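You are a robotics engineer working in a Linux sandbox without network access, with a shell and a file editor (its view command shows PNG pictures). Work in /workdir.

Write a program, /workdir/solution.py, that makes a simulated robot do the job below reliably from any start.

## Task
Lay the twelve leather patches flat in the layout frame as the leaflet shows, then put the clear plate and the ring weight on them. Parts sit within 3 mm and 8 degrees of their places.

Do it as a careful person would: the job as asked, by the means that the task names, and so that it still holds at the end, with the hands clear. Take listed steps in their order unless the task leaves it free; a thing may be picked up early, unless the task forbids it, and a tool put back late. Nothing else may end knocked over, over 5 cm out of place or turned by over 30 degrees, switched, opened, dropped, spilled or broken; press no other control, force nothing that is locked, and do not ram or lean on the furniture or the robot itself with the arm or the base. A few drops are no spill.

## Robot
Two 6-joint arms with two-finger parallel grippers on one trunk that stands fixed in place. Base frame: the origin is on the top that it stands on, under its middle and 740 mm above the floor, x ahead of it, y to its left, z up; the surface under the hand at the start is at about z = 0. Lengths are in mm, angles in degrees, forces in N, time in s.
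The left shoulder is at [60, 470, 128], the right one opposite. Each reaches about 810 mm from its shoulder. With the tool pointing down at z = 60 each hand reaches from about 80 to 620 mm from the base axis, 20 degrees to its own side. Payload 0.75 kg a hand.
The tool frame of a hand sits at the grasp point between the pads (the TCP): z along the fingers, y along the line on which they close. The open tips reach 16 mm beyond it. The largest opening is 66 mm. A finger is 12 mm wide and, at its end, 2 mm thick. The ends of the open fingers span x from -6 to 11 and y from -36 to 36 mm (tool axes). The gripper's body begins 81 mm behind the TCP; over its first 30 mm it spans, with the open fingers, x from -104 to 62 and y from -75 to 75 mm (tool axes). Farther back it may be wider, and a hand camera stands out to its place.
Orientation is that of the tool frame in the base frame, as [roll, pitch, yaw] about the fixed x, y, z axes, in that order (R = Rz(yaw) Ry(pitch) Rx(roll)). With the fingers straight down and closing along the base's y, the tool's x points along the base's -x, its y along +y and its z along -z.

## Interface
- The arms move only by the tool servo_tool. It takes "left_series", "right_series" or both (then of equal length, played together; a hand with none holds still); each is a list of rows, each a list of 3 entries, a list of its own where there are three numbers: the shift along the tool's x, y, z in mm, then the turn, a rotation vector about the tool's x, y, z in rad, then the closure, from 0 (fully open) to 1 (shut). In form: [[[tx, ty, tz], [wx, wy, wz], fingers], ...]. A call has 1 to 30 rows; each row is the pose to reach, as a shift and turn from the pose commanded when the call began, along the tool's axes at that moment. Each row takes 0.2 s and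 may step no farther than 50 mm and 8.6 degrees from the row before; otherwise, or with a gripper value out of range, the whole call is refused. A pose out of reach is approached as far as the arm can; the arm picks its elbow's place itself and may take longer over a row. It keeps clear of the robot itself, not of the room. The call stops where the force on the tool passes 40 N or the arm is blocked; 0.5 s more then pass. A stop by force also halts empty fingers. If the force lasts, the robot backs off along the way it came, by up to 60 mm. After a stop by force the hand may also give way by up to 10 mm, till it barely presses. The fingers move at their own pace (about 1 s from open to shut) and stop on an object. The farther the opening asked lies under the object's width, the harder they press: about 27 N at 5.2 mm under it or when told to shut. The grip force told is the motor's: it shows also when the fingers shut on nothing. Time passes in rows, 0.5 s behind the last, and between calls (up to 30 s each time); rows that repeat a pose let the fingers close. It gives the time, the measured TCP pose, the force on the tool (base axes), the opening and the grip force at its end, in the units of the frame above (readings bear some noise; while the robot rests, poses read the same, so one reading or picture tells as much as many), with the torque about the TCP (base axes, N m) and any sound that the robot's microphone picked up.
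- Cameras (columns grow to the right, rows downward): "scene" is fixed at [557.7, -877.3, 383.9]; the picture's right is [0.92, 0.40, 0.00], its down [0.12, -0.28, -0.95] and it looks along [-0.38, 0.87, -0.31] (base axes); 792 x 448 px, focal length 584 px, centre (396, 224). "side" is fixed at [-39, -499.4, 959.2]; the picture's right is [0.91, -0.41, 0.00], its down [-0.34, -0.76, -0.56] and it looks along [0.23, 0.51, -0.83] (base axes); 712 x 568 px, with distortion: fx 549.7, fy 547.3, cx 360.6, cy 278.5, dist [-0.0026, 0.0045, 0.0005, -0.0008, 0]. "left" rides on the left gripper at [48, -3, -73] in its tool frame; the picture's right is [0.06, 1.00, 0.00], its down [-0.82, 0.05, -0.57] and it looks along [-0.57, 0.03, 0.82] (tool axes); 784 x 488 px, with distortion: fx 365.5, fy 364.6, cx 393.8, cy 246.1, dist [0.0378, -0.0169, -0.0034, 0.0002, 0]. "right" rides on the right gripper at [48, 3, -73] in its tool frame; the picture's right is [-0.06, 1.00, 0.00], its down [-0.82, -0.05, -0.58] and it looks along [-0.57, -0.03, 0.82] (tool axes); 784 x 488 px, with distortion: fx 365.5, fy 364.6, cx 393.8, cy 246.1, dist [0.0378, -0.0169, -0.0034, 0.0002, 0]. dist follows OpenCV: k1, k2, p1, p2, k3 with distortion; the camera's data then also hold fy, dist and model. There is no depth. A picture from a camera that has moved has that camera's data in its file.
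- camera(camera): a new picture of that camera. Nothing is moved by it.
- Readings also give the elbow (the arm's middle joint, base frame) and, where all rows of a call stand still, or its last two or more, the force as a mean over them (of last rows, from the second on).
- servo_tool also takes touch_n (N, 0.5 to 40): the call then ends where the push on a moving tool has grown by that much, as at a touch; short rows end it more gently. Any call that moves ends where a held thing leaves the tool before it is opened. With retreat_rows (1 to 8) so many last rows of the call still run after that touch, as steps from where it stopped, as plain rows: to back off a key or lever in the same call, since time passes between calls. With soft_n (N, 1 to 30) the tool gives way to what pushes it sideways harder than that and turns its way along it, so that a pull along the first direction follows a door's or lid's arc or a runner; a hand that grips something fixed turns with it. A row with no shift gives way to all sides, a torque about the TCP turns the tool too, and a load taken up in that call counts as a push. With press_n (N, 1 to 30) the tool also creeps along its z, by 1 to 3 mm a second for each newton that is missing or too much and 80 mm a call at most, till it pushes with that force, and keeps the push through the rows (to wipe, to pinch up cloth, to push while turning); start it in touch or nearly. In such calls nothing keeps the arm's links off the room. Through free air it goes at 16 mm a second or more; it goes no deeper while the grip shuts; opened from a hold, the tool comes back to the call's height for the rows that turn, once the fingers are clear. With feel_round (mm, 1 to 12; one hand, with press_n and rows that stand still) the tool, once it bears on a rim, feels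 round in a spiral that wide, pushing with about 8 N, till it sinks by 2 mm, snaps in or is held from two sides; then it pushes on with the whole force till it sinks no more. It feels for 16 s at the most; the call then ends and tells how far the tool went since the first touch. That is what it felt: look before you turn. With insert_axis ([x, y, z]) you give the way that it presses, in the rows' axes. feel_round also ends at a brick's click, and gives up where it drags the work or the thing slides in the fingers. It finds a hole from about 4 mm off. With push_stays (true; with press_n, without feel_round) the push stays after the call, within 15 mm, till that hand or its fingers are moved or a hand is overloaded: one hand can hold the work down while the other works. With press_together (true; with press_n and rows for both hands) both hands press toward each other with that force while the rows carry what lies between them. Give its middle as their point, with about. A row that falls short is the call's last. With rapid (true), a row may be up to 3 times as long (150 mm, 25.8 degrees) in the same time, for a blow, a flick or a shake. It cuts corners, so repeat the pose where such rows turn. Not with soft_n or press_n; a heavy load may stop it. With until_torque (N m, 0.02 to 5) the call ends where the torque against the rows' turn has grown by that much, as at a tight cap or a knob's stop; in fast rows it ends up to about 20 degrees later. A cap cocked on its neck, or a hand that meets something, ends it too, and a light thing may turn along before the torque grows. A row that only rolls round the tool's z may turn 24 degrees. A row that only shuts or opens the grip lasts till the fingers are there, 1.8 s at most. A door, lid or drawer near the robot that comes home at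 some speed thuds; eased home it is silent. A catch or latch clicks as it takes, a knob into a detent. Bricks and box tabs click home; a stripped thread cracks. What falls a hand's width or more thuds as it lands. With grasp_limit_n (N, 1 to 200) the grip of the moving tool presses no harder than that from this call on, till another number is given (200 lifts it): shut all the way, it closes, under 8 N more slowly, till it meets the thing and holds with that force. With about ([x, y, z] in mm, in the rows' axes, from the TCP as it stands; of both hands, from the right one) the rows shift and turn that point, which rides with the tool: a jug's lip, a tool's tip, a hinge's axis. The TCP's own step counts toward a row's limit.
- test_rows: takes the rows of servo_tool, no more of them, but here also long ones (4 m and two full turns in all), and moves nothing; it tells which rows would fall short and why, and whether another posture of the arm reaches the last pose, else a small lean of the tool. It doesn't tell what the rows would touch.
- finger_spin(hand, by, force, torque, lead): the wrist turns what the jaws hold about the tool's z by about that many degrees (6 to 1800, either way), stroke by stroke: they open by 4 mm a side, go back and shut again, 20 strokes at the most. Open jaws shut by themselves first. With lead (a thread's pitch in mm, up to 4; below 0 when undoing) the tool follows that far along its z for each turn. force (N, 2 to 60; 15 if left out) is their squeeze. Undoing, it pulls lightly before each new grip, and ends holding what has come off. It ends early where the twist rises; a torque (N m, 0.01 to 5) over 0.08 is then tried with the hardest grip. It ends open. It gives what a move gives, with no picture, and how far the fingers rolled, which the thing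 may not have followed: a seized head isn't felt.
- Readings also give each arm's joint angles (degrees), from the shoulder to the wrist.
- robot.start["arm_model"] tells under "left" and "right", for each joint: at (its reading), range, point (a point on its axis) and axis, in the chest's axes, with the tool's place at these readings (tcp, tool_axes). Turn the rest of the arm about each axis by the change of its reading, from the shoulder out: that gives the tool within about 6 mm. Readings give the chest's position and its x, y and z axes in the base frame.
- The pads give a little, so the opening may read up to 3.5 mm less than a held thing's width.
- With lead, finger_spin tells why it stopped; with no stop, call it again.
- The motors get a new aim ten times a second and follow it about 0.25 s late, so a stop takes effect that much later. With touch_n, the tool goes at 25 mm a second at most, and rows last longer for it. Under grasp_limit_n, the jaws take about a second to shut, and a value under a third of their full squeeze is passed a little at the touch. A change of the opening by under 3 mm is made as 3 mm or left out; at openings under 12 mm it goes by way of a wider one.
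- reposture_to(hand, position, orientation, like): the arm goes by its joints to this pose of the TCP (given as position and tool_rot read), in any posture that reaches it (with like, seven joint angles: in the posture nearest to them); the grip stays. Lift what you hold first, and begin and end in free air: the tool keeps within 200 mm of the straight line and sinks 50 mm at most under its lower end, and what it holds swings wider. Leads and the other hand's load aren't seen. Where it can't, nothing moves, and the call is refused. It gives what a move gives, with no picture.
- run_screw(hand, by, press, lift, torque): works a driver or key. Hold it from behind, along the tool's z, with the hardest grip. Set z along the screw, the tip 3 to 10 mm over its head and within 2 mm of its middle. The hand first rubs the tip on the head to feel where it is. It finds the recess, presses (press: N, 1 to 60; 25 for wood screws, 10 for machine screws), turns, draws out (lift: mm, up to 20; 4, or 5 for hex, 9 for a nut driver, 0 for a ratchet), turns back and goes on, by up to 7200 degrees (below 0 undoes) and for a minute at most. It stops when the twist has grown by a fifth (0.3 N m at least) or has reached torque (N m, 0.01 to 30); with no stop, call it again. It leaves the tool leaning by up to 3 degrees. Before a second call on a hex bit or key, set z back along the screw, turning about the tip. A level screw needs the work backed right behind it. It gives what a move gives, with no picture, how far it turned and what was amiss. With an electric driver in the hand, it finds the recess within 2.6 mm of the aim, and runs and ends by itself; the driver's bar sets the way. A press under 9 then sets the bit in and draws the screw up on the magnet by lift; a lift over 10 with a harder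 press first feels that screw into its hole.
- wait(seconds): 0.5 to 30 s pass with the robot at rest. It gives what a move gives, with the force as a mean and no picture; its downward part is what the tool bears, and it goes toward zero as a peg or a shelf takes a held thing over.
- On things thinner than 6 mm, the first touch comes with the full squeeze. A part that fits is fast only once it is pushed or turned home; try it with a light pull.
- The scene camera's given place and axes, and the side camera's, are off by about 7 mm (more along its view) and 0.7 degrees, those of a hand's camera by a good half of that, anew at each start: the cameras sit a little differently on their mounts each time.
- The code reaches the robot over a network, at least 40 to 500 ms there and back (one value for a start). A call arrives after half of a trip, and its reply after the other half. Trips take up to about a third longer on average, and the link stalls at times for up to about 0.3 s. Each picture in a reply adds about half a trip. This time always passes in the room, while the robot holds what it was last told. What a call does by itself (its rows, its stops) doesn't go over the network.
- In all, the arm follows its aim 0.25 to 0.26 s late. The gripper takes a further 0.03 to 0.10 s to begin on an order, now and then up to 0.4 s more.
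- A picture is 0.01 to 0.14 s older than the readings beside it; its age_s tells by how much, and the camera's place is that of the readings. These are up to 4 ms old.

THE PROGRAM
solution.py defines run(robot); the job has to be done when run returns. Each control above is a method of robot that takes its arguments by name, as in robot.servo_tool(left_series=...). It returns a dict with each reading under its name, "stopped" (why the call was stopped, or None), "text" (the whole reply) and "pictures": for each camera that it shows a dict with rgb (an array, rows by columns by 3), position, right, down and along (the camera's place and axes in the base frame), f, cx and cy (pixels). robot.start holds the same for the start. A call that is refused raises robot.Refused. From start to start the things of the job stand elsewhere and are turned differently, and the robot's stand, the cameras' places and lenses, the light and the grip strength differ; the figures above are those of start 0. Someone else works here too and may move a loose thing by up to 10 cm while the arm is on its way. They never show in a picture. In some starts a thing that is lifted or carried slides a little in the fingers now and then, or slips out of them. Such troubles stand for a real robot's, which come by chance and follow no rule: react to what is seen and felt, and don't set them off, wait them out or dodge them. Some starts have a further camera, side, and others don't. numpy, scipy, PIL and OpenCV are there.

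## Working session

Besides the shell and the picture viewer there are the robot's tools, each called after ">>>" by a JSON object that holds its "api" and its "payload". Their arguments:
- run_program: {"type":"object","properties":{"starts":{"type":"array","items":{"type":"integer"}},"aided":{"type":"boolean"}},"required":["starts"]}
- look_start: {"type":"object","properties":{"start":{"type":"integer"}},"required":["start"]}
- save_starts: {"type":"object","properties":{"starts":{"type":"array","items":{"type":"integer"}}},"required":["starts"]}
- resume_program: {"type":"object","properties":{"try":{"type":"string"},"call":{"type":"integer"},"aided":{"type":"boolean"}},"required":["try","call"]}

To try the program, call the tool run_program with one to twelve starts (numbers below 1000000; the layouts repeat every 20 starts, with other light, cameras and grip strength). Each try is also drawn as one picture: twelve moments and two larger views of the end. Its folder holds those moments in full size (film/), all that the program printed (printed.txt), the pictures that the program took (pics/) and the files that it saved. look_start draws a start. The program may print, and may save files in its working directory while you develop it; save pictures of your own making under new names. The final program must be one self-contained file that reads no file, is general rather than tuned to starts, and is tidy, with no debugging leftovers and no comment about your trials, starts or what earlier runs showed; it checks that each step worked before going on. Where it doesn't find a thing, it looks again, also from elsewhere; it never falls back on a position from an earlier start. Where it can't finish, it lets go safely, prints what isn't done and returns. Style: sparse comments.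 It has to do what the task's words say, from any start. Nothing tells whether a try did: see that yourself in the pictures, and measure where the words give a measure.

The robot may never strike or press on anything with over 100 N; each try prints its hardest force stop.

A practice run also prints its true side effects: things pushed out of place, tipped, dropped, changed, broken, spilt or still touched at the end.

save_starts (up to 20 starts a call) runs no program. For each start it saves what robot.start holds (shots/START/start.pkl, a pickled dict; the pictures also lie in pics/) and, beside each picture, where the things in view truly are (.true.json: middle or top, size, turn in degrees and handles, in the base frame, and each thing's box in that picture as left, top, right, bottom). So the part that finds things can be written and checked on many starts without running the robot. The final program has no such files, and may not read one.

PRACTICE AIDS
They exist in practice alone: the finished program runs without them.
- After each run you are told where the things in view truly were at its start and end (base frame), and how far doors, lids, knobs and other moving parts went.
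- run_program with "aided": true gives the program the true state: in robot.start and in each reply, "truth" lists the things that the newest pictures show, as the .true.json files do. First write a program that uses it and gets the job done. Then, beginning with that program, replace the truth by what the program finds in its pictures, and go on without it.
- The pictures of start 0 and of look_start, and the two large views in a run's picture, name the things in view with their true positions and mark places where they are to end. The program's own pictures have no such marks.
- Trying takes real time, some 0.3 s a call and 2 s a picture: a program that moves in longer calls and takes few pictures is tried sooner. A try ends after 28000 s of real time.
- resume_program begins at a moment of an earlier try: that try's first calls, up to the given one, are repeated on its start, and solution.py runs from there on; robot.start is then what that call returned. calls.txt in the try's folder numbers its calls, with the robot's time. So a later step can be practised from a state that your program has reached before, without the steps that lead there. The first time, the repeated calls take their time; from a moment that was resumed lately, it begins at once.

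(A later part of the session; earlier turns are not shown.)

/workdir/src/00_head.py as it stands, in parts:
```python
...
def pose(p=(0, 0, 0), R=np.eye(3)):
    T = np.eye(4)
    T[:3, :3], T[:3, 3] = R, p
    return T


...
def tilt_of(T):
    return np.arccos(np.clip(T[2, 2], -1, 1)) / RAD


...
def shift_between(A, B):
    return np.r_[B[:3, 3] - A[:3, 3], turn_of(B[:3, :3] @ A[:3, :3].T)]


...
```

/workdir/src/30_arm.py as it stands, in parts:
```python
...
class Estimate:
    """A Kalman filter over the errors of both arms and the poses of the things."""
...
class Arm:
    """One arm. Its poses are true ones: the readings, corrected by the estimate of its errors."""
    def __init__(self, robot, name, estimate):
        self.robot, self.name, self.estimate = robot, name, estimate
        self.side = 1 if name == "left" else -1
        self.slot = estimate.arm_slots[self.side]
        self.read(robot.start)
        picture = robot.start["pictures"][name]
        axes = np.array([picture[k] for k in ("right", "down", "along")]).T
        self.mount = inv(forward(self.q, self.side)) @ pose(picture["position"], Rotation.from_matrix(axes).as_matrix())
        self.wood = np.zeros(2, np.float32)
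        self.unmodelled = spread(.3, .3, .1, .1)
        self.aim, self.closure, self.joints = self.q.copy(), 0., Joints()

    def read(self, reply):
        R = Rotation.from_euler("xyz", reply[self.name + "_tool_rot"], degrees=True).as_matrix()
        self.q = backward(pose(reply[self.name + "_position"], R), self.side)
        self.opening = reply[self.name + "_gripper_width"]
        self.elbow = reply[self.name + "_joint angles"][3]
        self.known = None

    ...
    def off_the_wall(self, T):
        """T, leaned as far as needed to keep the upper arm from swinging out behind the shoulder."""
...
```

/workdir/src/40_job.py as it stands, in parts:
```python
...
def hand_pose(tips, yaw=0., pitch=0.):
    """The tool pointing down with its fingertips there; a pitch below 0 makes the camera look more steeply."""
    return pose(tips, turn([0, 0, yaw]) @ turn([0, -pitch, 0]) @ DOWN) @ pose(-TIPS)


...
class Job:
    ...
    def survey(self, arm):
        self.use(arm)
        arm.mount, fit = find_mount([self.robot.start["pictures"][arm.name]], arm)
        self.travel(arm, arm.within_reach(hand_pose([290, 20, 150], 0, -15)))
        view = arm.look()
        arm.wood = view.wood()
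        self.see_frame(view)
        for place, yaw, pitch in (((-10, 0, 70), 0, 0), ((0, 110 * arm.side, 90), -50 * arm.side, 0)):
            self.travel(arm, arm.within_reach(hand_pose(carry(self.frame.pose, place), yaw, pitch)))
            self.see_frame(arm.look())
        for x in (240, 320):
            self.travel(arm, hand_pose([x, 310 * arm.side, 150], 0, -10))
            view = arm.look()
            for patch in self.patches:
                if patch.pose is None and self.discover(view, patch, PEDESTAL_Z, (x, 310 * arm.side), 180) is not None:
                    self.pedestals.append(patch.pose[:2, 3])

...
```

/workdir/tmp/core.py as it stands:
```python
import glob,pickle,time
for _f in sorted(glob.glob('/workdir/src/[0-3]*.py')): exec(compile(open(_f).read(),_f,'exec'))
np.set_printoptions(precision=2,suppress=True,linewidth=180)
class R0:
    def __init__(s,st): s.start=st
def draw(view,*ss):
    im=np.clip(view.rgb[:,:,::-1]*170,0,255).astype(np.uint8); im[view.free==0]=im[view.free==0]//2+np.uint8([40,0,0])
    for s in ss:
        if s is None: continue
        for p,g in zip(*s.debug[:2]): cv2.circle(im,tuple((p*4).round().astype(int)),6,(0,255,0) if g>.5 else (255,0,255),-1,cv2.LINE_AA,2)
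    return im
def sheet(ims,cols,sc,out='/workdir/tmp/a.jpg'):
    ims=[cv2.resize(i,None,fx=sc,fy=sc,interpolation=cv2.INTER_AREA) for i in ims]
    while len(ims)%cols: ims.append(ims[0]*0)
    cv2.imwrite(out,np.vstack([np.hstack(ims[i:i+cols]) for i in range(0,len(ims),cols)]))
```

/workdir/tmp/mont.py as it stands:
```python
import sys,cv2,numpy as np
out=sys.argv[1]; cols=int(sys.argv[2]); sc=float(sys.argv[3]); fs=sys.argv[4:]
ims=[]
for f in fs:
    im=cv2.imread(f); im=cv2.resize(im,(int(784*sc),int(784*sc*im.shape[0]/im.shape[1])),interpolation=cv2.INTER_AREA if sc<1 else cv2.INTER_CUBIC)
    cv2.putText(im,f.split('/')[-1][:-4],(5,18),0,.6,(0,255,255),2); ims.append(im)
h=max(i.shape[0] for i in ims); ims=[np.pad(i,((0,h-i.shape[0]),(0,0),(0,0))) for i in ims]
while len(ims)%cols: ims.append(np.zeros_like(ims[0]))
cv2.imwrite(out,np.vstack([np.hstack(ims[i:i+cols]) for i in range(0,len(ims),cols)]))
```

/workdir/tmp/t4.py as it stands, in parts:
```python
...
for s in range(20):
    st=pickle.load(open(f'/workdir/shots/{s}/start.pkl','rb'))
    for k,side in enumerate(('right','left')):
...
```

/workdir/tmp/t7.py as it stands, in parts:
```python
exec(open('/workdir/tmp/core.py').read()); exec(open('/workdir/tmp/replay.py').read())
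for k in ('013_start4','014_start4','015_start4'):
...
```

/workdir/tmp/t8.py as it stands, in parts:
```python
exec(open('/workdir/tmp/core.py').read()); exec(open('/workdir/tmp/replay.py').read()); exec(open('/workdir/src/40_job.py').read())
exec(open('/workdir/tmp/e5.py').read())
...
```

>>> {"api": "run_program", "payload": {"starts": [4,24,44,64,84,104,21,31,36]}}

```text
start 4: the program ran to its end; ended at 4 s after 4 calls; force stops 0; side effects: none; picture: runs/020_start4/film.png
truly, at the start (base frame, mm): layout frame middle [285.0, 71.0, 19.0], turned -91.0 degrees; leather patch middle [236.0, -257.0, 19.0], turned -83.0 degrees; leather patch middle [247.0, 263.0, 19.0], turned -102.0 degrees; leather patch middle [307.0, -259.0, 19.0], turned -86.0 degrees; leather patch middle [325.0, 351.0, 19.0], turned -96.0 degrees; leather patch middle [308.0, -171.0, 19.0], turned -77.0 degrees; leather patch middle [245.0, 437.0, 19.0], turned -99.0 degrees; leather patch middle [310.0, -343.0, 19.0], turned -87.0 degrees; leather patch middle [324.0, 267.0, 19.0], turned -79.0 degrees; leather patch middle [321.0, 438.0, 19.0], turned -104.0 degrees; leather patch middle [236.0, -172.0, 19.0], turned -84.0 degrees; leather patch middle [231.0, -343.0, 19.0], turned -95.0 degrees; leather patch middle [244.0, 353.0, 19.0], turned -80.0 degrees; pressing plate middle [447.0, 352.0, 51.0], turned -90.0 degrees; ring weight middle [478.0, -227.0, 25.0], turned -35.0 degrees; patch board middle [365.0, 352.0, 11.0], turned -90.0 degrees
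truly, at the end (base frame, mm): layout frame middle [285.0, 71.0, 19.0], turned -91.0 degrees; leather patch middle [236.0, -257.0, 19.0], turned -83.0 degrees; leather patch middle [247.0, 263.0, 19.0], turned -102.0 degrees; leather patch middle [307.0, -259.0, 19.0], turned -86.0 degrees; leather patch middle [325.0, 351.0, 19.0], turned -96.0 degrees; leather patch middle [308.0, -171.0, 19.0], turned -77.0 degrees; leather patch middle [245.0, 437.0, 19.0], turned -99.0 degrees; leather patch middle [310.0, -343.0, 19.0], turned -87.0 degrees; leather patch middle [324.0, 267.0, 19.0], turned -79.0 degrees; leather patch middle [321.0, 438.0, 19.0], turned -104.0 degrees; leather patch middle [236.0, -172.0, 19.0], turned -84.0 degrees; leather patch middle [231.0, -343.0, 19.0], turned -95.0 degrees; leather patch middle [244.0, 353.0, 19.0], turned -80.0 degrees; pressing plate middle [447.0, 352.0, 51.0], turned -90.0 degrees; ring weight middle [478.0, -227.0, 25.0], turned -35.0 degrees; patch board middle [351.0, -259.0, 9.0], turned -91.0 degrees
    [49.4, 0.0, 11.2, 0.0, 119.9] [290.1, 3.5, 224.8] 
    [55.3, 0.0, 17.5, 0.1, 107.5] [307.9, 39.0, 138.2] 
      [call 2] reposture_to None
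    [55.4, 0.0, 21.2, 0.1, 106.0] [306.8, 36.8, 119.7] 
    [41.4, 0.0, 44.8, 0.1, 96.8] [292.3, 8.9, 133.8] 
      [call 4] reposture_to None
    [41.1, 0.0, 45.6, 0.1, 96.3] [291.9, 8.1, 132.3] 
OK 45.6 4

start 24: the program ran to its end; ended at 0 s after 1 calls; force stops 0; side effects: none; picture: runs/020_start24/film.png
truly, at the start (base frame, mm): layout frame middle [285.0, 71.0, 19.0], turned -91.0 degrees; leather patch middle [236.0, -257.0, 19.0], turned -83.0 degrees; leather patch middle [247.0, 263.0, 19.0], turned -102.0 degrees; leather patch middle [307.0, -259.0, 19.0], turned -86.0 degrees; leather patch middle [325.0, 351.0, 19.0], turned -96.0 degrees; leather patch middle [308.0, -171.0, 19.0], turned -77.0 degrees; leather patch middle [245.0, 438.0, 19.0], turned -99.0 degrees; leather patch middle [310.0, -343.0, 19.0], turned -87.0 degrees; leather patch middle [324.0, 267.0, 19.0], turned -79.0 degrees; leather patch middle [320.0, 438.0, 19.0], turned -104.0 degrees; leather patch middle [236.0, -172.0, 19.0], turned -84.0 degrees; leather patch middle [231.0, -343.0, 19.0], turned -95.0 degrees; leather patch middle [244.0, 353.0, 19.0], turned -80.0 degrees; pressing plate middle [447.0, 352.0, 51.0], turned -90.0 degrees; ring weight middle [478.0, -227.0, 25.0], turned -35.0 degrees; patch board middle [365.0, 352.0, 11.0], turned -90.0 degrees
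truly, at the end (base frame, mm): layout frame middle [285.0, 71.0, 19.0], turned -91.0 degrees; leather patch middle [236.0, -257.0, 19.0], turned -83.0 degrees; leather patch middle [247.0, 263.0, 19.0], turned -102.0 degrees; leather patch middle [307.0, -259.0, 19.0], turned -86.0 degrees; leather patch middle [325.0, 351.0, 19.0], turned -96.0 degrees; leather patch middle [308.0, -171.0, 19.0], turned -77.0 degrees; leather patch middle [245.0, 438.0, 19.0], turned -99.0 degrees; leather patch middle [310.0, -343.0, 19.0], turned -87.0 degrees; leather patch middle [324.0, 267.0, 19.0], turned -79.0 degrees; leather patch middle [320.0, 438.0, 19.0], turned -104.0 degrees; leather patch middle [236.0, -172.0, 19.0], turned -84.0 degrees; leather patch middle [231.0, -343.0, 19.0], turned -95.0 degrees; leather patch middle [244.0, 353.0, 19.0], turned -80.0 degrees; pressing plate middle [447.0, 352.0, 51.0], turned -90.0 degrees; ring weight middle [478.0, -227.0, 25.0], turned -35.0 degrees; patch board middle [365.0, 352.0, 11.0], turned -90.0 degrees
    [-3.9, 0.0, 99.0, 0.0, 85.4] [396.0, -469.6, 204.9] 
Traceback (most recent call last):
  File "solution.py", line 1024, in run
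    try: _run(L)
         ~~~~^^^
  File "solution.py", line 1035, in _run
    a.fold(); a.go_to(a.aim); print('OK',a.elbow,robot.n)
    ~~~~~~^^
  File "solution.py", line 727, in fold
    self.send([posture(4, 12), posture(6, 24), posture(6, 34)])
    ~~~~~~~~~^^^^^^^^^^^^^^^^^^^^^^^^^^^^^^^^^^^^^^^^^^^^^^^^^^
  File "solution.py", line 682, in send
    reply = self.robot.servo_tool(**{self.name + "_series": rows}, **options)
  File "solution.py", line 1011, in f
    d = getattr(s.r, name)(**kw); s.n += 1; s.log.append((name, kw, s.strip(d)))
Refused: row 1 steps farther than a row can; nothing moved

start 44: the program ran to its end; ended at 0 s after 1 calls; force stops 0; side effects: none; picture: runs/020_start44/film.png
truly, at the start (base frame, mm): layout frame middle [285.0, 71.0, 19.0], turned -91.0 degrees; leather patch middle [236.0, -257.0, 19.0], turned -83.0 degrees; leather patch middle [247.0, 263.0, 19.0], turned -102.0 degrees; leather patch middle [307.0, -259.0, 19.0], turned -86.0 degrees; leather patch middle [325.0, 351.0, 19.0], turned -96.0 degrees; leather patch middle [308.0, -171.0, 19.0], turned -77.0 degrees; leather patch middle [245.0, 438.0, 19.0], turned -99.0 degrees; leather patch middle [310.0, -343.0, 19.0], turned -87.0 degrees; leather patch middle [324.0, 267.0, 19.0], turned -79.0 degrees; leather patch middle [320.0, 438.0, 19.0], turned -104.0 degrees; leather patch middle [236.0, -172.0, 19.0], turned -84.0 degrees; leather patch middle [231.0, -343.0, 19.0], turned -95.0 degrees; leather patch middle [244.0, 353.0, 19.0], turned -80.0 degrees; pressing plate middle [447.0, 352.0, 51.0], turned -90.0 degrees; ring weight middle [478.0, -227.0, 25.0], turned -35.0 degrees; patch board middle [365.0, 352.0, 11.0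], turned -90.0 degrees
truly, at the end (base frame, mm): layout frame middle [285.0, 71.0, 19.0], turned -91.0 degrees; leather patch middle [236.0, -257.0, 19.0], turned -83.0 degrees; leather patch middle [247.0, 263.0, 19.0], turned -102.0 degrees; leather patch middle [307.0, -259.0, 19.0], turned -86.0 degrees; leather patch middle [325.0, 351.0, 19.0], turned -96.0 degrees; leather patch middle [308.0, -171.0, 19.0], turned -77.0 degrees; leather patch middle [245.0, 438.0, 19.0], turned -99.0 degrees; leather patch middle [310.0, -343.0, 19.0], turned -87.0 degrees; leather patch middle [324.0, 267.0, 19.0], turned -79.0 degrees; leather patch middle [320.0, 438.0, 19.0], turned -104.0 degrees; leather patch middle [236.0, -172.0, 19.0], turned -84.0 degrees; leather patch middle [231.0, -343.0, 19.0], turned -95.0 degrees; leather patch middle [244.0, 353.0, 19.0], turned -80.0 degrees; pressing plate middle [447.0, 352.0, 51.0], turned -90.0 degrees; ring weight middle [478.0, -227.0, 25.0], turned -35.0 degrees; patch board middle [365.0, 352.0, 11.0], turned -90.0 degrees
    [-3.9, 0.0, 99.0, 0.0, 85.4] [395.9, -469.7, 204.7] 
Traceback (most recent call last):
  File "solution.py", line 1024, in run
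    try: _run(L)
         ~~~~^^^
  File "solution.py", line 1035, in _run
    a.fold(); a.go_to(a.aim); print('OK',a.elbow,robot.n)
    ~~~~~~^^
  File "solution.py", line 727, in fold
    self.send([posture(4, 12), posture(6, 24), posture(6, 34)])
    ~~~~~~~~~^^^^^^^^^^^^^^^^^^^^^^^^^^^^^^^^^^^^^^^^^^^^^^^^^^
  File "solution.py", line 682, in send
    reply = self.robot.servo_tool(**{self.name + "_series": rows}, **options)
  File "solution.py", line 1011, in f
    d = getattr(s.r, name)(**kw); s.n += 1; s.log.append((name, kw, s.strip(d)))
Refused: row 1 steps farther than a row can; nothing moved

start 64: the program ran to its end; ended at 2 s after 2 calls; force stops 0; side effects: none; picture: runs/020_start64/film.png
truly, at the start (base frame, mm): layout frame middle [285.0, 71.0, 19.0], turned -91.0 degrees; leather patch middle [236.0, -257.0, 19.0], turned -83.0 degrees; leather patch middle [247.0, 263.0, 19.0], turned -102.0 degrees; leather patch middle [307.0, -259.0, 19.0], turned -86.0 degrees; leather patch middle [325.0, 351.0, 19.0], turned -96.0 degrees; leather patch middle [308.0, -171.0, 19.0], turned -77.0 degrees; leather patch middle [245.0, 437.0, 19.0], turned -99.0 degrees; leather patch middle [310.0, -343.0, 19.0], turned -87.0 degrees; leather patch middle [324.0, 267.0, 19.0], turned -79.0 degrees; leather patch middle [321.0, 438.0, 19.0], turned -104.0 degrees; leather patch middle [236.0, -172.0, 19.0], turned -84.0 degrees; leather patch middle [231.0, -343.0, 19.0], turned -95.0 degrees; leather patch middle [244.0, 353.0, 19.0], turned -80.0 degrees; pressing plate middle [447.0, 352.0, 51.0], turned -90.0 degrees; ring weight middle [478.0, -227.0, 25.0], turned -35.0 degrees; patch board middle [365.0, 352.0, 11.0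], turned -90.0 degrees
truly, at the end (base frame, mm): layout frame middle [285.0, 71.0, 19.0], turned -91.0 degrees; leather patch middle [236.0, -257.0, 19.0], turned -83.0 degrees; leather patch middle [247.0, 263.0, 19.0], turned -102.0 degrees; leather patch middle [307.0, -259.0, 19.0], turned -86.0 degrees; leather patch middle [325.0, 351.0, 19.0], turned -96.0 degrees; leather patch middle [308.0, -171.0, 19.0], turned -77.0 degrees; leather patch middle [245.0, 437.0, 19.0], turned -99.0 degrees; leather patch middle [310.0, -343.0, 19.0], turned -87.0 degrees; leather patch middle [324.0, 267.0, 19.0], turned -79.0 degrees; leather patch middle [321.0, 438.0, 19.0], turned -104.0 degrees; leather patch middle [236.0, -172.0, 19.0], turned -84.0 degrees; leather patch middle [231.0, -343.0, 19.0], turned -95.0 degrees; leather patch middle [244.0, 353.0, 19.0], turned -80.0 degrees; pressing plate middle [447.0, 352.0, 51.0], turned -90.0 degrees; ring weight middle [478.0, -227.0, 25.0], turned -35.0 degrees; patch board middle [351.0, -259.0, 9.0], turned -91.0 degrees
    [44.7, 0.0, 20.7, 0.2, 115.3] [290.2, 0.2, 224.6] 
    [40.8, 0.0, 43.5, 0.3, 97.3] [294.8, 9.6, 145.9] 
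      [call 2] reposture_to None
    [40.5, 0.0, 45.1, 0.2, 96.5] [294.5, 7.5, 140.9] 
OK 45.1 2

start 84: the program ran to its end; ended at 0 s after 1 calls; force stops 0; side effects: none; picture: runs/020_start84/film.png
truly, at the start (base frame, mm): layout frame middle [285.0, 71.0, 19.0], turned -91.0 degrees; leather patch middle [236.0, -257.0, 19.0], turned -83.0 degrees; leather patch middle [247.0, 263.0, 19.0], turned -102.0 degrees; leather patch middle [307.0, -259.0, 19.0], turned -86.0 degrees; leather patch middle [325.0, 351.0, 19.0], turned -96.0 degrees; leather patch middle [308.0, -171.0, 19.0], turned -77.0 degrees; leather patch middle [245.0, 438.0, 19.0], turned -99.0 degrees; leather patch middle [310.0, -343.0, 19.0], turned -87.0 degrees; leather patch middle [324.0, 267.0, 19.0], turned -79.0 degrees; leather patch middle [320.0, 438.0, 19.0], turned -104.0 degrees; leather patch middle [236.0, -172.0, 19.0], turned -84.0 degrees; leather patch middle [231.0, -343.0, 19.0], turned -95.0 degrees; leather patch middle [244.0, 353.0, 19.0], turned -80.0 degrees; pressing plate middle [447.0, 352.0, 51.0], turned -90.0 degrees; ring weight middle [478.0, -227.0, 25.0], turned -35.0 degrees; patch board middle [365.0, 352.0, 11.0], turned -90.0 degrees
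truly, at the end (base frame, mm): layout frame middle [285.0, 71.0, 19.0], turned -91.0 degrees; leather patch middle [236.0, -257.0, 19.0], turned -83.0 degrees; leather patch middle [247.0, 263.0, 19.0], turned -102.0 degrees; leather patch middle [307.0, -259.0, 19.0], turned -86.0 degrees; leather patch middle [325.0, 351.0, 19.0], turned -96.0 degrees; leather patch middle [308.0, -171.0, 19.0], turned -77.0 degrees; leather patch middle [245.0, 438.0, 19.0], turned -99.0 degrees; leather patch middle [310.0, -343.0, 19.0], turned -87.0 degrees; leather patch middle [324.0, 267.0, 19.0], turned -79.0 degrees; leather patch middle [320.0, 438.0, 19.0], turned -104.0 degrees; leather patch middle [236.0, -172.0, 19.0], turned -84.0 degrees; leather patch middle [231.0, -343.0, 19.0], turned -95.0 degrees; leather patch middle [244.0, 353.0, 19.0], turned -80.0 degrees; pressing plate middle [447.0, 352.0, 51.0], turned -90.0 degrees; ring weight middle [478.0, -227.0, 25.0], turned -35.0 degrees; patch board middle [365.0, 352.0, 11.0], turned -90.0 degrees
    [-3.9, 0.0, 99.0, 0.0, 85.4] [396.0, -469.6, 204.9] 
Traceback (most recent call last):
  File "solution.py", line 1024, in run
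    try: _run(L)
         ~~~~^^^
  File "solution.py", line 1035, in _run
    a.fold(); a.go_to(a.aim); print('OK',a.elbow,robot.n)
    ~~~~~~^^
  File "solution.py", line 727, in fold
    self.send([posture(4, 12), posture(6, 24), posture(6, 34)])
    ~~~~~~~~~^^^^^^^^^^^^^^^^^^^^^^^^^^^^^^^^^^^^^^^^^^^^^^^^^^
  File "solution.py", line 682, in send
    reply = self.robot.servo_tool(**{self.name + "_series": rows}, **options)
  File "solution.py", line 1011, in f
    d = getattr(s.r, name)(**kw); s.n += 1; s.log.append((name, kw, s.strip(d)))
Refused: row 1 steps farther than a row can; nothing moved

start 104: the program ran to its end; ended at 0 s after 1 calls; force stops 0; side effects: none; picture: runs/020_start104/film.png
truly, at the start (base frame, mm): layout frame middle [285.0, 71.0, 19.0], turned -91.0 degrees; leather patch middle [236.0, -257.0, 19.0], turned -83.0 degrees; leather patch middle [247.0, 263.0, 19.0], turned -102.0 degrees; leather patch middle [307.0, -259.0, 19.0], turned -86.0 degrees; leather patch middle [325.0, 351.0, 19.0], turned -96.0 degrees; leather patch middle [308.0, -171.0, 19.0], turned -77.0 degrees; leather patch middle [245.0, 438.0, 19.0], turned -99.0 degrees; leather patch middle [310.0, -343.0, 19.0], turned -87.0 degrees; leather patch middle [324.0, 267.0, 19.0], turned -79.0 degrees; leather patch middle [320.0, 438.0, 19.0], turned -104.0 degrees; leather patch middle [236.0, -172.0, 19.0], turned -84.0 degrees; leather patch middle [231.0, -343.0, 19.0], turned -95.0 degrees; leather patch middle [244.0, 353.0, 19.0], turned -80.0 degrees; pressing plate middle [447.0, 352.0, 51.0], turned -90.0 degrees; ring weight middle [478.0, -227.0, 25.0], turned -35.0 degrees; patch board middle [365.0, 352.0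, 11.0], turned -90.0 degrees
truly, at the end (base frame, mm): layout frame middle [285.0, 71.0, 19.0], turned -91.0 degrees; leather patch middle [236.0, -257.0, 19.0], turned -83.0 degrees; leather patch middle [247.0, 263.0, 19.0], turned -102.0 degrees; leather patch middle [307.0, -259.0, 19.0], turned -86.0 degrees; leather patch middle [325.0, 351.0, 19.0], turned -96.0 degrees; leather patch middle [308.0, -171.0, 19.0], turned -77.0 degrees; leather patch middle [245.0, 438.0, 19.0], turned -99.0 degrees; leather patch middle [310.0, -343.0, 19.0], turned -87.0 degrees; leather patch middle [324.0, 267.0, 19.0], turned -79.0 degrees; leather patch middle [320.0, 438.0, 19.0], turned -104.0 degrees; leather patch middle [236.0, -172.0, 19.0], turned -84.0 degrees; leather patch middle [231.0, -343.0, 19.0], turned -95.0 degrees; leather patch middle [244.0, 353.0, 19.0], turned -80.0 degrees; pressing plate middle [447.0, 352.0, 51.0], turned -90.0 degrees; ring weight middle [478.0, -227.0, 25.0], turned -35.0 degrees; patch board middle [365.0, 352.0, 11.0], turned -90.0 degrees
    [-3.9, 0.0, 99.0, 0.0, 85.4] [395.9, -469.6, 204.9] 
Traceback (most recent call last):
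  File "solution.py", line 1024, in run
    try: _run(L)
         ~~~~^^^
  File "solution.py", line 1035, in _run
    a.fold(); a.go_to(a.aim); print('OK',a.elbow,robot.n)
    ~~~~~~^^
  File "solution.py", line 727, in fold
    self.send([posture(4, 12), posture(6, 24), posture(6, 34)])
    ~~~~~~~~~^^^^^^^^^^^^^^^^^^^^^^^^^^^^^^^^^^^^^^^^^^^^^^^^^^
  File "solution.py", line 682, in send
    reply = self.robot.servo_tool(**{self.name + "_series": rows}, **options)
  File "solution.py", line 1011, in f
    d = getattr(s.r, name)(**kw); s.n += 1; s.log.append((name, kw, s.strip(d)))
Refused: row 1 steps farther than a row can; nothing moved

start 21: the program ran to its end; ended at 1 s after 1 calls; force stops 0; side effects: none; picture: runs/020_start21/film.png
truly, at the start (base frame, mm): layout frame middle [336.0, 46.0, 19.0], turned -88.0 degrees; leather patch middle [257.0, -241.0, 19.0], turned -81.0 degrees; leather patch middle [255.0, 263.0, 19.0], turned -101.0 degrees; leather patch middle [328.0, -240.0, 19.0], turned -84.0 degrees; leather patch middle [332.0, 353.0, 19.0], turned -95.0 degrees; leather patch middle [326.0, -153.0, 19.0], turned -75.0 degrees; leather patch middle [251.0, 438.0, 19.0], turned -98.0 degrees; leather patch middle [334.0, -324.0, 19.0], turned -85.0 degrees; leather patch middle [333.0, 268.0, 19.0], turned -78.0 degrees; leather patch middle [326.0, 439.0, 19.0], turned -103.0 degrees; leather patch middle [255.0, -155.0, 19.0], turned -82.0 degrees; leather patch middle [255.0, -326.0, 19.0], turned -93.0 degrees; leather patch middle [251.0, 353.0, 19.0], turned -79.0 degrees; pressing plate middle [454.0, 355.0, 51.0], turned -89.0 degrees; ring weight middle [122.0, -6.0, 16.0], turned 85.0 degrees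; patch board middle [372.0, -239.0, 9.0], turned -89.0 degrees
truly, at the end (base frame, mm): layout frame middle [336.0, 46.0, 19.0], turned -88.0 degrees; leather patch middle [257.0, -241.0, 19.0], turned -81.0 degrees; leather patch middle [255.0, 263.0, 19.0], turned -101.0 degrees; leather patch middle [328.0, -240.0, 19.0], turned -84.0 degrees; leather patch middle [332.0, 353.0, 19.0], turned -95.0 degrees; leather patch middle [326.0, -153.0, 19.0], turned -75.0 degrees; leather patch middle [251.0, 438.0, 19.0], turned -98.0 degrees; leather patch middle [334.0, -324.0, 19.0], turned -85.0 degrees; leather patch middle [333.0, 268.0, 19.0], turned -78.0 degrees; leather patch middle [326.0, 439.0, 19.0], turned -103.0 degrees; leather patch middle [255.0, -155.0, 19.0], turned -82.0 degrees; leather patch middle [255.0, -326.0, 19.0], turned -93.0 degrees; leather patch middle [251.0, 353.0, 19.0], turned -79.0 degrees; pressing plate middle [454.0, 355.0, 51.0], turned -89.0 degrees; ring weight middle [122.0, -6.0, 16.0], turned 85.0 degrees; patch board middle [372.0, -239.0, 9.0], turned -89.0 degrees
    [-3.9, 0.0, 99.1, -0.1, 85.4] [395.7, -470.5, 204.2] 
Traceback (most recent call last):
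  File "solution.py", line 1024, in run
    try: _run(L)
         ~~~~^^^
  File "solution.py", line 1035, in _run
    a.fold(); a.go_to(a.aim); print('OK',a.elbow,robot.n)
    ~~~~~~^^
  File "solution.py", line 727, in fold
    self.send([posture(4, 12), posture(6, 24), posture(6, 34)])
    ~~~~~~~~~^^^^^^^^^^^^^^^^^^^^^^^^^^^^^^^^^^^^^^^^^^^^^^^^^^
  File "solution.py", line 682, in send
    reply = self.robot.servo_tool(**{self.name + "_series": rows}, **options)
  File "solution.py", line 1011, in f
    d = getattr(s.r, name)(**kw); s.n += 1; s.log.append((name, kw, s.strip(d)))
Refused: row 1 steps farther than a row can; nothing moved

start 31: the program ran to its end; ended at 0 s after 1 calls; force stops 0; side effects: none; picture: runs/020_start31/film.png
truly, at the start (base frame, mm): layout frame middle [318.0, 66.0, 19.0], turned -94.0 degrees; leather patch middle [233.0, -244.0, 19.0], turned -83.0 degrees; leather patch middle [247.0, 263.0, 19.0], turned -102.0 degrees; leather patch middle [304.0, -246.0, 19.0], turned -86.0 degrees; leather patch middle [325.0, 351.0, 19.0], turned -96.0 degrees; leather patch middle [304.0, -158.0, 19.0], turned -77.0 degrees; leather patch middle [245.0, 438.0, 19.0], turned -99.0 degrees; leather patch middle [307.0, -330.0, 19.0], turned -87.0 degrees; leather patch middle [324.0, 267.0, 19.0], turned -79.0 degrees; leather patch middle [320.0, 438.0, 19.0], turned -104.0 degrees; leather patch middle [233.0, -159.0, 19.0], turned -84.0 degrees; leather patch middle [229.0, -330.0, 19.0], turned -95.0 degrees; leather patch middle [244.0, 353.0, 19.0], turned -80.0 degrees; pressing plate middle [447.0, 352.0, 51.0], turned -90.0 degrees; ring weight middle [438.0, -321.0, 25.0], turned -98.0 degrees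; patch board middle [348.0, -246.0, 9.0], turned -91.0 degrees
truly, at the end (base frame, mm): layout frame middle [318.0, 66.0, 19.0], turned -94.0 degrees; leather patch middle [233.0, -244.0, 19.0], turned -83.0 degrees; leather patch middle [247.0, 263.0, 19.0], turned -102.0 degrees; leather patch middle [304.0, -246.0, 19.0], turned -86.0 degrees; leather patch middle [325.0, 351.0, 19.0], turned -96.0 degrees; leather patch middle [304.0, -158.0, 19.0], turned -77.0 degrees; leather patch middle [245.0, 438.0, 19.0], turned -99.0 degrees; leather patch middle [307.0, -330.0, 19.0], turned -87.0 degrees; leather patch middle [324.0, 267.0, 19.0], turned -79.0 degrees; leather patch middle [320.0, 438.0, 19.0], turned -104.0 degrees; leather patch middle [233.0, -159.0, 19.0], turned -84.0 degrees; leather patch middle [229.0, -330.0, 19.0], turned -95.0 degrees; leather patch middle [244.0, 353.0, 19.0], turned -80.0 degrees; pressing plate middle [447.0, 352.0, 51.0], turned -90.0 degrees; ring weight middle [438.0, -321.0, 25.0], turned -98.0 degrees; patch board middle [348.0, -246.0, 9.0], turned -91.0 degrees
    [-3.9, 0.0, 99.0, -0.1, 85.5] [395.7, -470.2, 204.9] 
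Traceback (most recent call last):
  File "solution.py", line 1024, in run
    try: _run(L)
         ~~~~^^^
  File "solution.py", line 1035, in _run
    a.fold(); a.go_to(a.aim); print('OK',a.elbow,robot.n)
    ~~~~~~^^
  File "solution.py", line 727, in fold
    self.send([posture(4, 12), posture(6, 24), posture(6, 34)])
    ~~~~~~~~~^^^^^^^^^^^^^^^^^^^^^^^^^^^^^^^^^^^^^^^^^^^^^^^^^^
  File "solution.py", line 682, in send
    reply = self.robot.servo_tool(**{self.name + "_series": rows}, **options)
  File "solution.py", line 1011, in f
    d = getattr(s.r, name)(**kw); s.n += 1; s.log.append((name, kw, s.strip(d)))
Refused: row 1 steps farther than a row can; nothing moved

start 36: the program ran to its end; ended at 0 s after 1 calls; force stops 0; side effects: none; picture: runs/020_start36/film.png
truly, at the start (base frame, mm): layout frame middle [285.0, 42.0, 19.0], turned -93.0 degrees; leather patch middle [200.0, -237.0, 19.0], turned -82.0 degrees; leather patch middle [193.0, 282.0, 19.0], turned -106.0 degrees; leather patch middle [271.0, -238.0, 19.0], turned -85.0 degrees; leather patch middle [276.0, 365.0, 19.0], turned -100.0 degrees; leather patch middle [271.0, -151.0, 19.0], turned -76.0 degrees; leather patch middle [202.0, 456.0, 19.0], turned -103.0 degrees; leather patch middle [275.0, -323.0, 19.0], turned -86.0 degrees; leather patch middle [270.0, 281.0, 19.0], turned -83.0 degrees; leather patch middle [277.0, 452.0, 19.0], turned -108.0 degrees; leather patch middle [199.0, -152.0, 19.0], turned -83.0 degrees; leather patch middle [197.0, -323.0, 19.0], turned -94.0 degrees; leather patch middle [196.0, 372.0, 19.0], turned -84.0 degrees; pressing plate middle [398.0, 358.0, 51.0], turned -94.0 degrees; ring weight middle [441.0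, -260.0, 25.0], turned -41.0 degrees; patch board middle [315.0, -238.0, 9.0], turned -90.0 degrees
truly, at the end (base frame, mm): layout frame middle [285.0, 42.0, 19.0], turned -93.0 degrees; leather patch middle [200.0, -237.0, 19.0], turned -82.0 degrees; leather patch middle [193.0, 282.0, 19.0], turned -106.0 degrees; leather patch middle [271.0, -238.0, 19.0], turned -85.0 degrees; leather patch middle [276.0, 365.0, 19.0], turned -100.0 degrees; leather patch middle [271.0, -151.0, 19.0], turned -76.0 degrees; leather patch middle [202.0, 456.0, 19.0], turned -103.0 degrees; leather patch middle [275.0, -323.0, 19.0], turned -86.0 degrees; leather patch middle [270.0, 281.0, 19.0], turned -83.0 degrees; leather patch middle [277.0, 452.0, 19.0], turned -108.0 degrees; leather patch middle [199.0, -152.0, 19.0], turned -83.0 degrees; leather patch middle [197.0, -323.0, 19.0], turned -94.0 degrees; leather patch middle [196.0, 372.0, 19.0], turned -84.0 degrees; pressing plate middle [398.0, 358.0, 51.0], turned -94.0 degrees; ring weight middle [441.0, -260.0, 25.0], turned -41.0 degrees; patch board middle [315.0, -238.0, 9.0], turned -90.0 degrees
    [-22.3, 0.0, 116.7, 0.0, 86.0] [299.2, -470.1, 205.8] 
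Traceback (most recent call last):
  File "solution.py", line 1024, in run
    try: _run(L)
         ~~~~^^^
  File "solution.py", line 1035, in _run
    a.fold(); a.go_to(a.aim); print('OK',a.elbow,robot.n)
    ~~~~~~^^
  File "solution.py", line 727, in fold
    self.send([posture(4, 12), posture(6, 24), posture(6, 34)])
    ~~~~~~~~~^^^^^^^^^^^^^^^^^^^^^^^^^^^^^^^^^^^^^^^^^^^^^^^^^^
  File "solution.py", line 682, in send
    reply = self.robot.servo_tool(**{self.name + "_series": rows}, **options)
  File "solution.py", line 1011, in f
    d = getattr(s.r, name)(**kw); s.n += 1; s.log.append((name, kw, s.strip(d)))
Refused: row 1 steps farther than a row can; nothing moved
```

```bash
cd /workdir && cat > tmp/t13.py <<'E'
exec(open('/workdir/tmp/core.py').read())
import json
exec(open('/workdir/src/40_job.py').read())
log=pickle.load(open('runs/009_start4/log.pkl','rb'))
st=log[0][2]; 
def cam(p): return pose(p['position'],Rotation.from_matrix(np.array([p[k] for k in('right','down','along')]).T).as_matrix())
def tool(r,n): return pose(r[n+'_position'],Rotation.from_euler('xyz',r[n+'_tool_rot'],degrees=True).as_matrix())
M={n:inv(tool(st,n))@cam(st['pictures'][n]) for n in('left','right')}
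last=st;D=[]
for name,kw,r in log[1:]:
    if name=='camera':
        n=kw['camera']; D.append(shift_between(tool(last,n),cam(r['pictures'][n])@inv(M[n])))
    else: last=r
D=np.array(D); print(D.std(0),abs(D).max(0)); print(r.keys(), log[[l[0] for l in log].index('camera')][2])
for s in range(20):
    st=pickle.load(open(f'shots/{s}/start.pkl','rb')); a=Arm(R0(st),'left',Estimate([]))
    tr=json.load(open(glob.glob(f'shots/{s}/pics/*scene.true.json')[0]))
    tr=tr['things'] if isinstance(tr,dict) and 'things' in tr else tr
    out=[]
    for t in tr:
        m=t.get('middle')
        if m and 'leather' in t['name'] and m[1]>0:
            out.append([round(180-tilt_of(a.off_the_wall(hand_pose([m[0],m[1],z]))),1) for z in (16,55)])
    print(s,max(out))
print(tr[1])
E
python3 tmp/t13.py; ls runs/009_start4/pics | head -40
```

```text
[0.22 0.33 0.25 0.04 0.05 0.04] [1.   1.06 0.53 0.12 0.12 0.16]
dict_keys(['stopped', 'taken', 'pictures']) {'stopped': None, 'taken': '', 'pictures': {'right': {'position': array([256.8,  -3.5, 243.2]), 'right': array([ 0.06,  1.  , -0.03]), 'down': array([ 0.94, -0.04,  0.34]), 'along': array([ 0.34, -0.04, -0.94]), 'f': 365.5, 'cx': 393.8, 'cy': 246.1, 'fy': 364.6, 'dist': array([ 0.04, -0.02, -0.  ,  0.  ,  0.  ]), 'model': 'radial', 'age_s': 0.038}}}
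000_left.json
000_left.png
000_right.json
000_right.png
000_scene.json
000_scene.png
000_side.json
000_side.png
002_right.json
002_right.png
004_right.json
004_right.png
007_right.json
007_right.png
009_right.json
009_right.png
012_right.json
012_right.png
015_left.json
015_left.png
017_left.json
017_left.png
020_left.json
020_left.png
022_left.json
022_left.png
025_left.json
025_left.png
027_right.json
027_right.png
038_right.json
038_right.png
048_left.json
048_left.png
059_left.json
059_left.png
062_left.json
062_left.png
075_left.json
075_left.pngTraceback (most recent call last):
  File "/workdir/tmp/t13.py", line 24, in <module>
    print(s,max(out))
            ~~~^^^^^
ValueError: max() iterable argument is empty
```

```bash
cd /workdir && ls shots/0/pics; head -c 900 shots/0/pics/*scene.true.json; cat runs/009_start4/pics/002_right.json | tr -d ' \n'; echo; python3 tmp/mont.py tmp/a.jpg 2 0.8 runs/009_start4/pics/009_right.png runs/009_start4/pics/012_right.png runs/009_start4/pics/025_left.png runs/009_start4/pics/075_left.png
```

```text
000_left.json
000_left.png
000_left.true.json
000_right.json
000_right.png
000_right.true.json
000_scene.json
000_scene.png
000_scene.true.json
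000_side.json
000_side.png
000_side.true.json
{"time_s": 0.0, "things": [{"name": "layout frame", "centre": [256.0, -7.0, 19.0], "size": [250.0, 170.0, 37.0], "yaw": -89.0, "tilt": 0, "foot_top_z": [0.0, 37.0], "box": [364, 225, 507, 303]}, {"name": "leather patch", "centre": [201.0, -316.0, 19.0], "size": [55.0, 43.0, 4.0], "yaw": -79.0, "tilt": 0, "foot_top_z": [17.0, 22.0], "box": [294, 317, 332, 342]}, {"name": "leather patch", "centre": [195.0, 213.0, 19.0], "size": [50.0, 57.0, 4.0], "yaw": -104.0, "tilt": 0, "foot_top_z": [17.0, 22.0], "box": [436, 209, 468, 220]}, {"name": "leather patch", "centre": [272.0, -314.0, 19.0], "size": [46.0, 45.0, 4.0], "yaw": -82.0, "tilt": 0, "foot_top_z": [17.0, 22.0], "box": [344, 329, 391, 352]}, {"name": "leather patch", "centre": [276.0, 299.0, 19.0], "size": [47.0, 51.0, 4.0], "yaw": -98.0, "tilt": 0, "foot_top_z": [17.0, 22.0], "box": [484, 204, 514, 213]}, {"name": "leather patch", "cen{"position":[256.8,-3.5,243.2],"right":[0.057,0.998,-0.0252],"down":[0.9378,-0.0448,0.3442],"along":[0.3424,-0.0433,-0.9386],"f":365.5,"cx":393.8,"cy":246.1,"fy":364.6,"dist":[0.0378,-0.0169,-0.0034,0.0002,0],"model":"radial","age_s":0.038}
```

View /workdir/tmp/a.jpg

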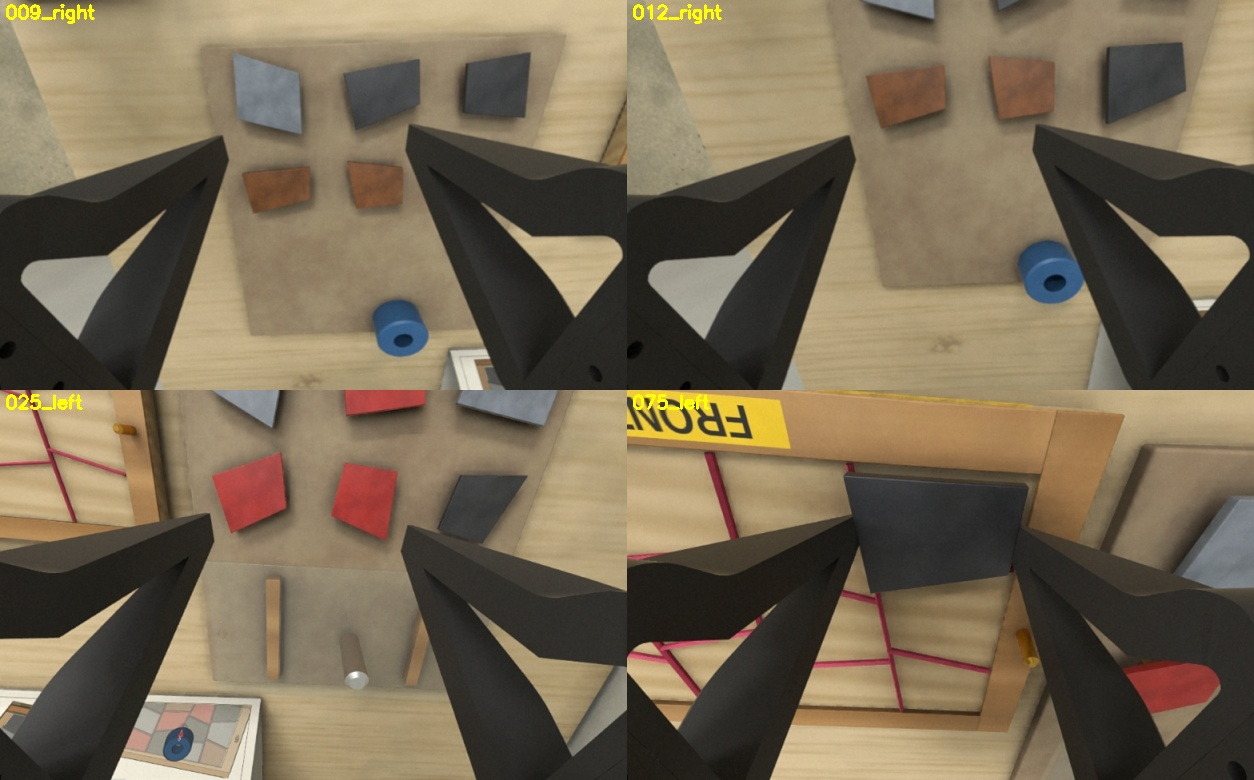

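```bash
cd /workdir && sed -i "s/t.get('middle')/t.get('centre')/; s/^print(D.std.*//" tmp/t13.py && python3 tmp/t13.py | tail -21 | head -20 | tr '\n' ';'; python3 tmp/mont.py tmp/a.jpg 2 0.8 $(ls runs/009_start4/pics/*_right.png | tail -2)
```

```text
0 [np.float64(0.0), np.float64(4.5)];1 [np.float64(0.0), np.float64(0.0)];2 [np.float64(0.0), np.float64(0.0)];3 [np.float64(0.0), np.float64(0.0)];4 [np.float64(0.0), np.float64(0.0)];5 [np.float64(0.0), np.float64(0.0)];6 [np.float64(0.0), np.float64(5.5)];7 [np.float64(0.0), np.float64(0.0)];8 [np.float64(0.0), np.float64(0.0)];9 [np.float64(0.0), np.float64(0.0)];10 [np.float64(0.0), np.float64(0.0)];11 [np.float64(0.0), np.float64(0.0)];12 [np.float64(0.0), np.float64(0.0)];13 [np.float64(0.0), np.float64(0.0)];14 [np.float64(0.0), np.float64(0.0)];15 [np.float64(0.0), np.float64(0.0)];16 [np.float64(0.0), np.float64(6.5)];17 [np.float64(0.0), np.float64(0.0)];18 [np.float64(0.0), np.float64(0.0)];19 [np.float64(0.0), np.float64(0.0)];
```

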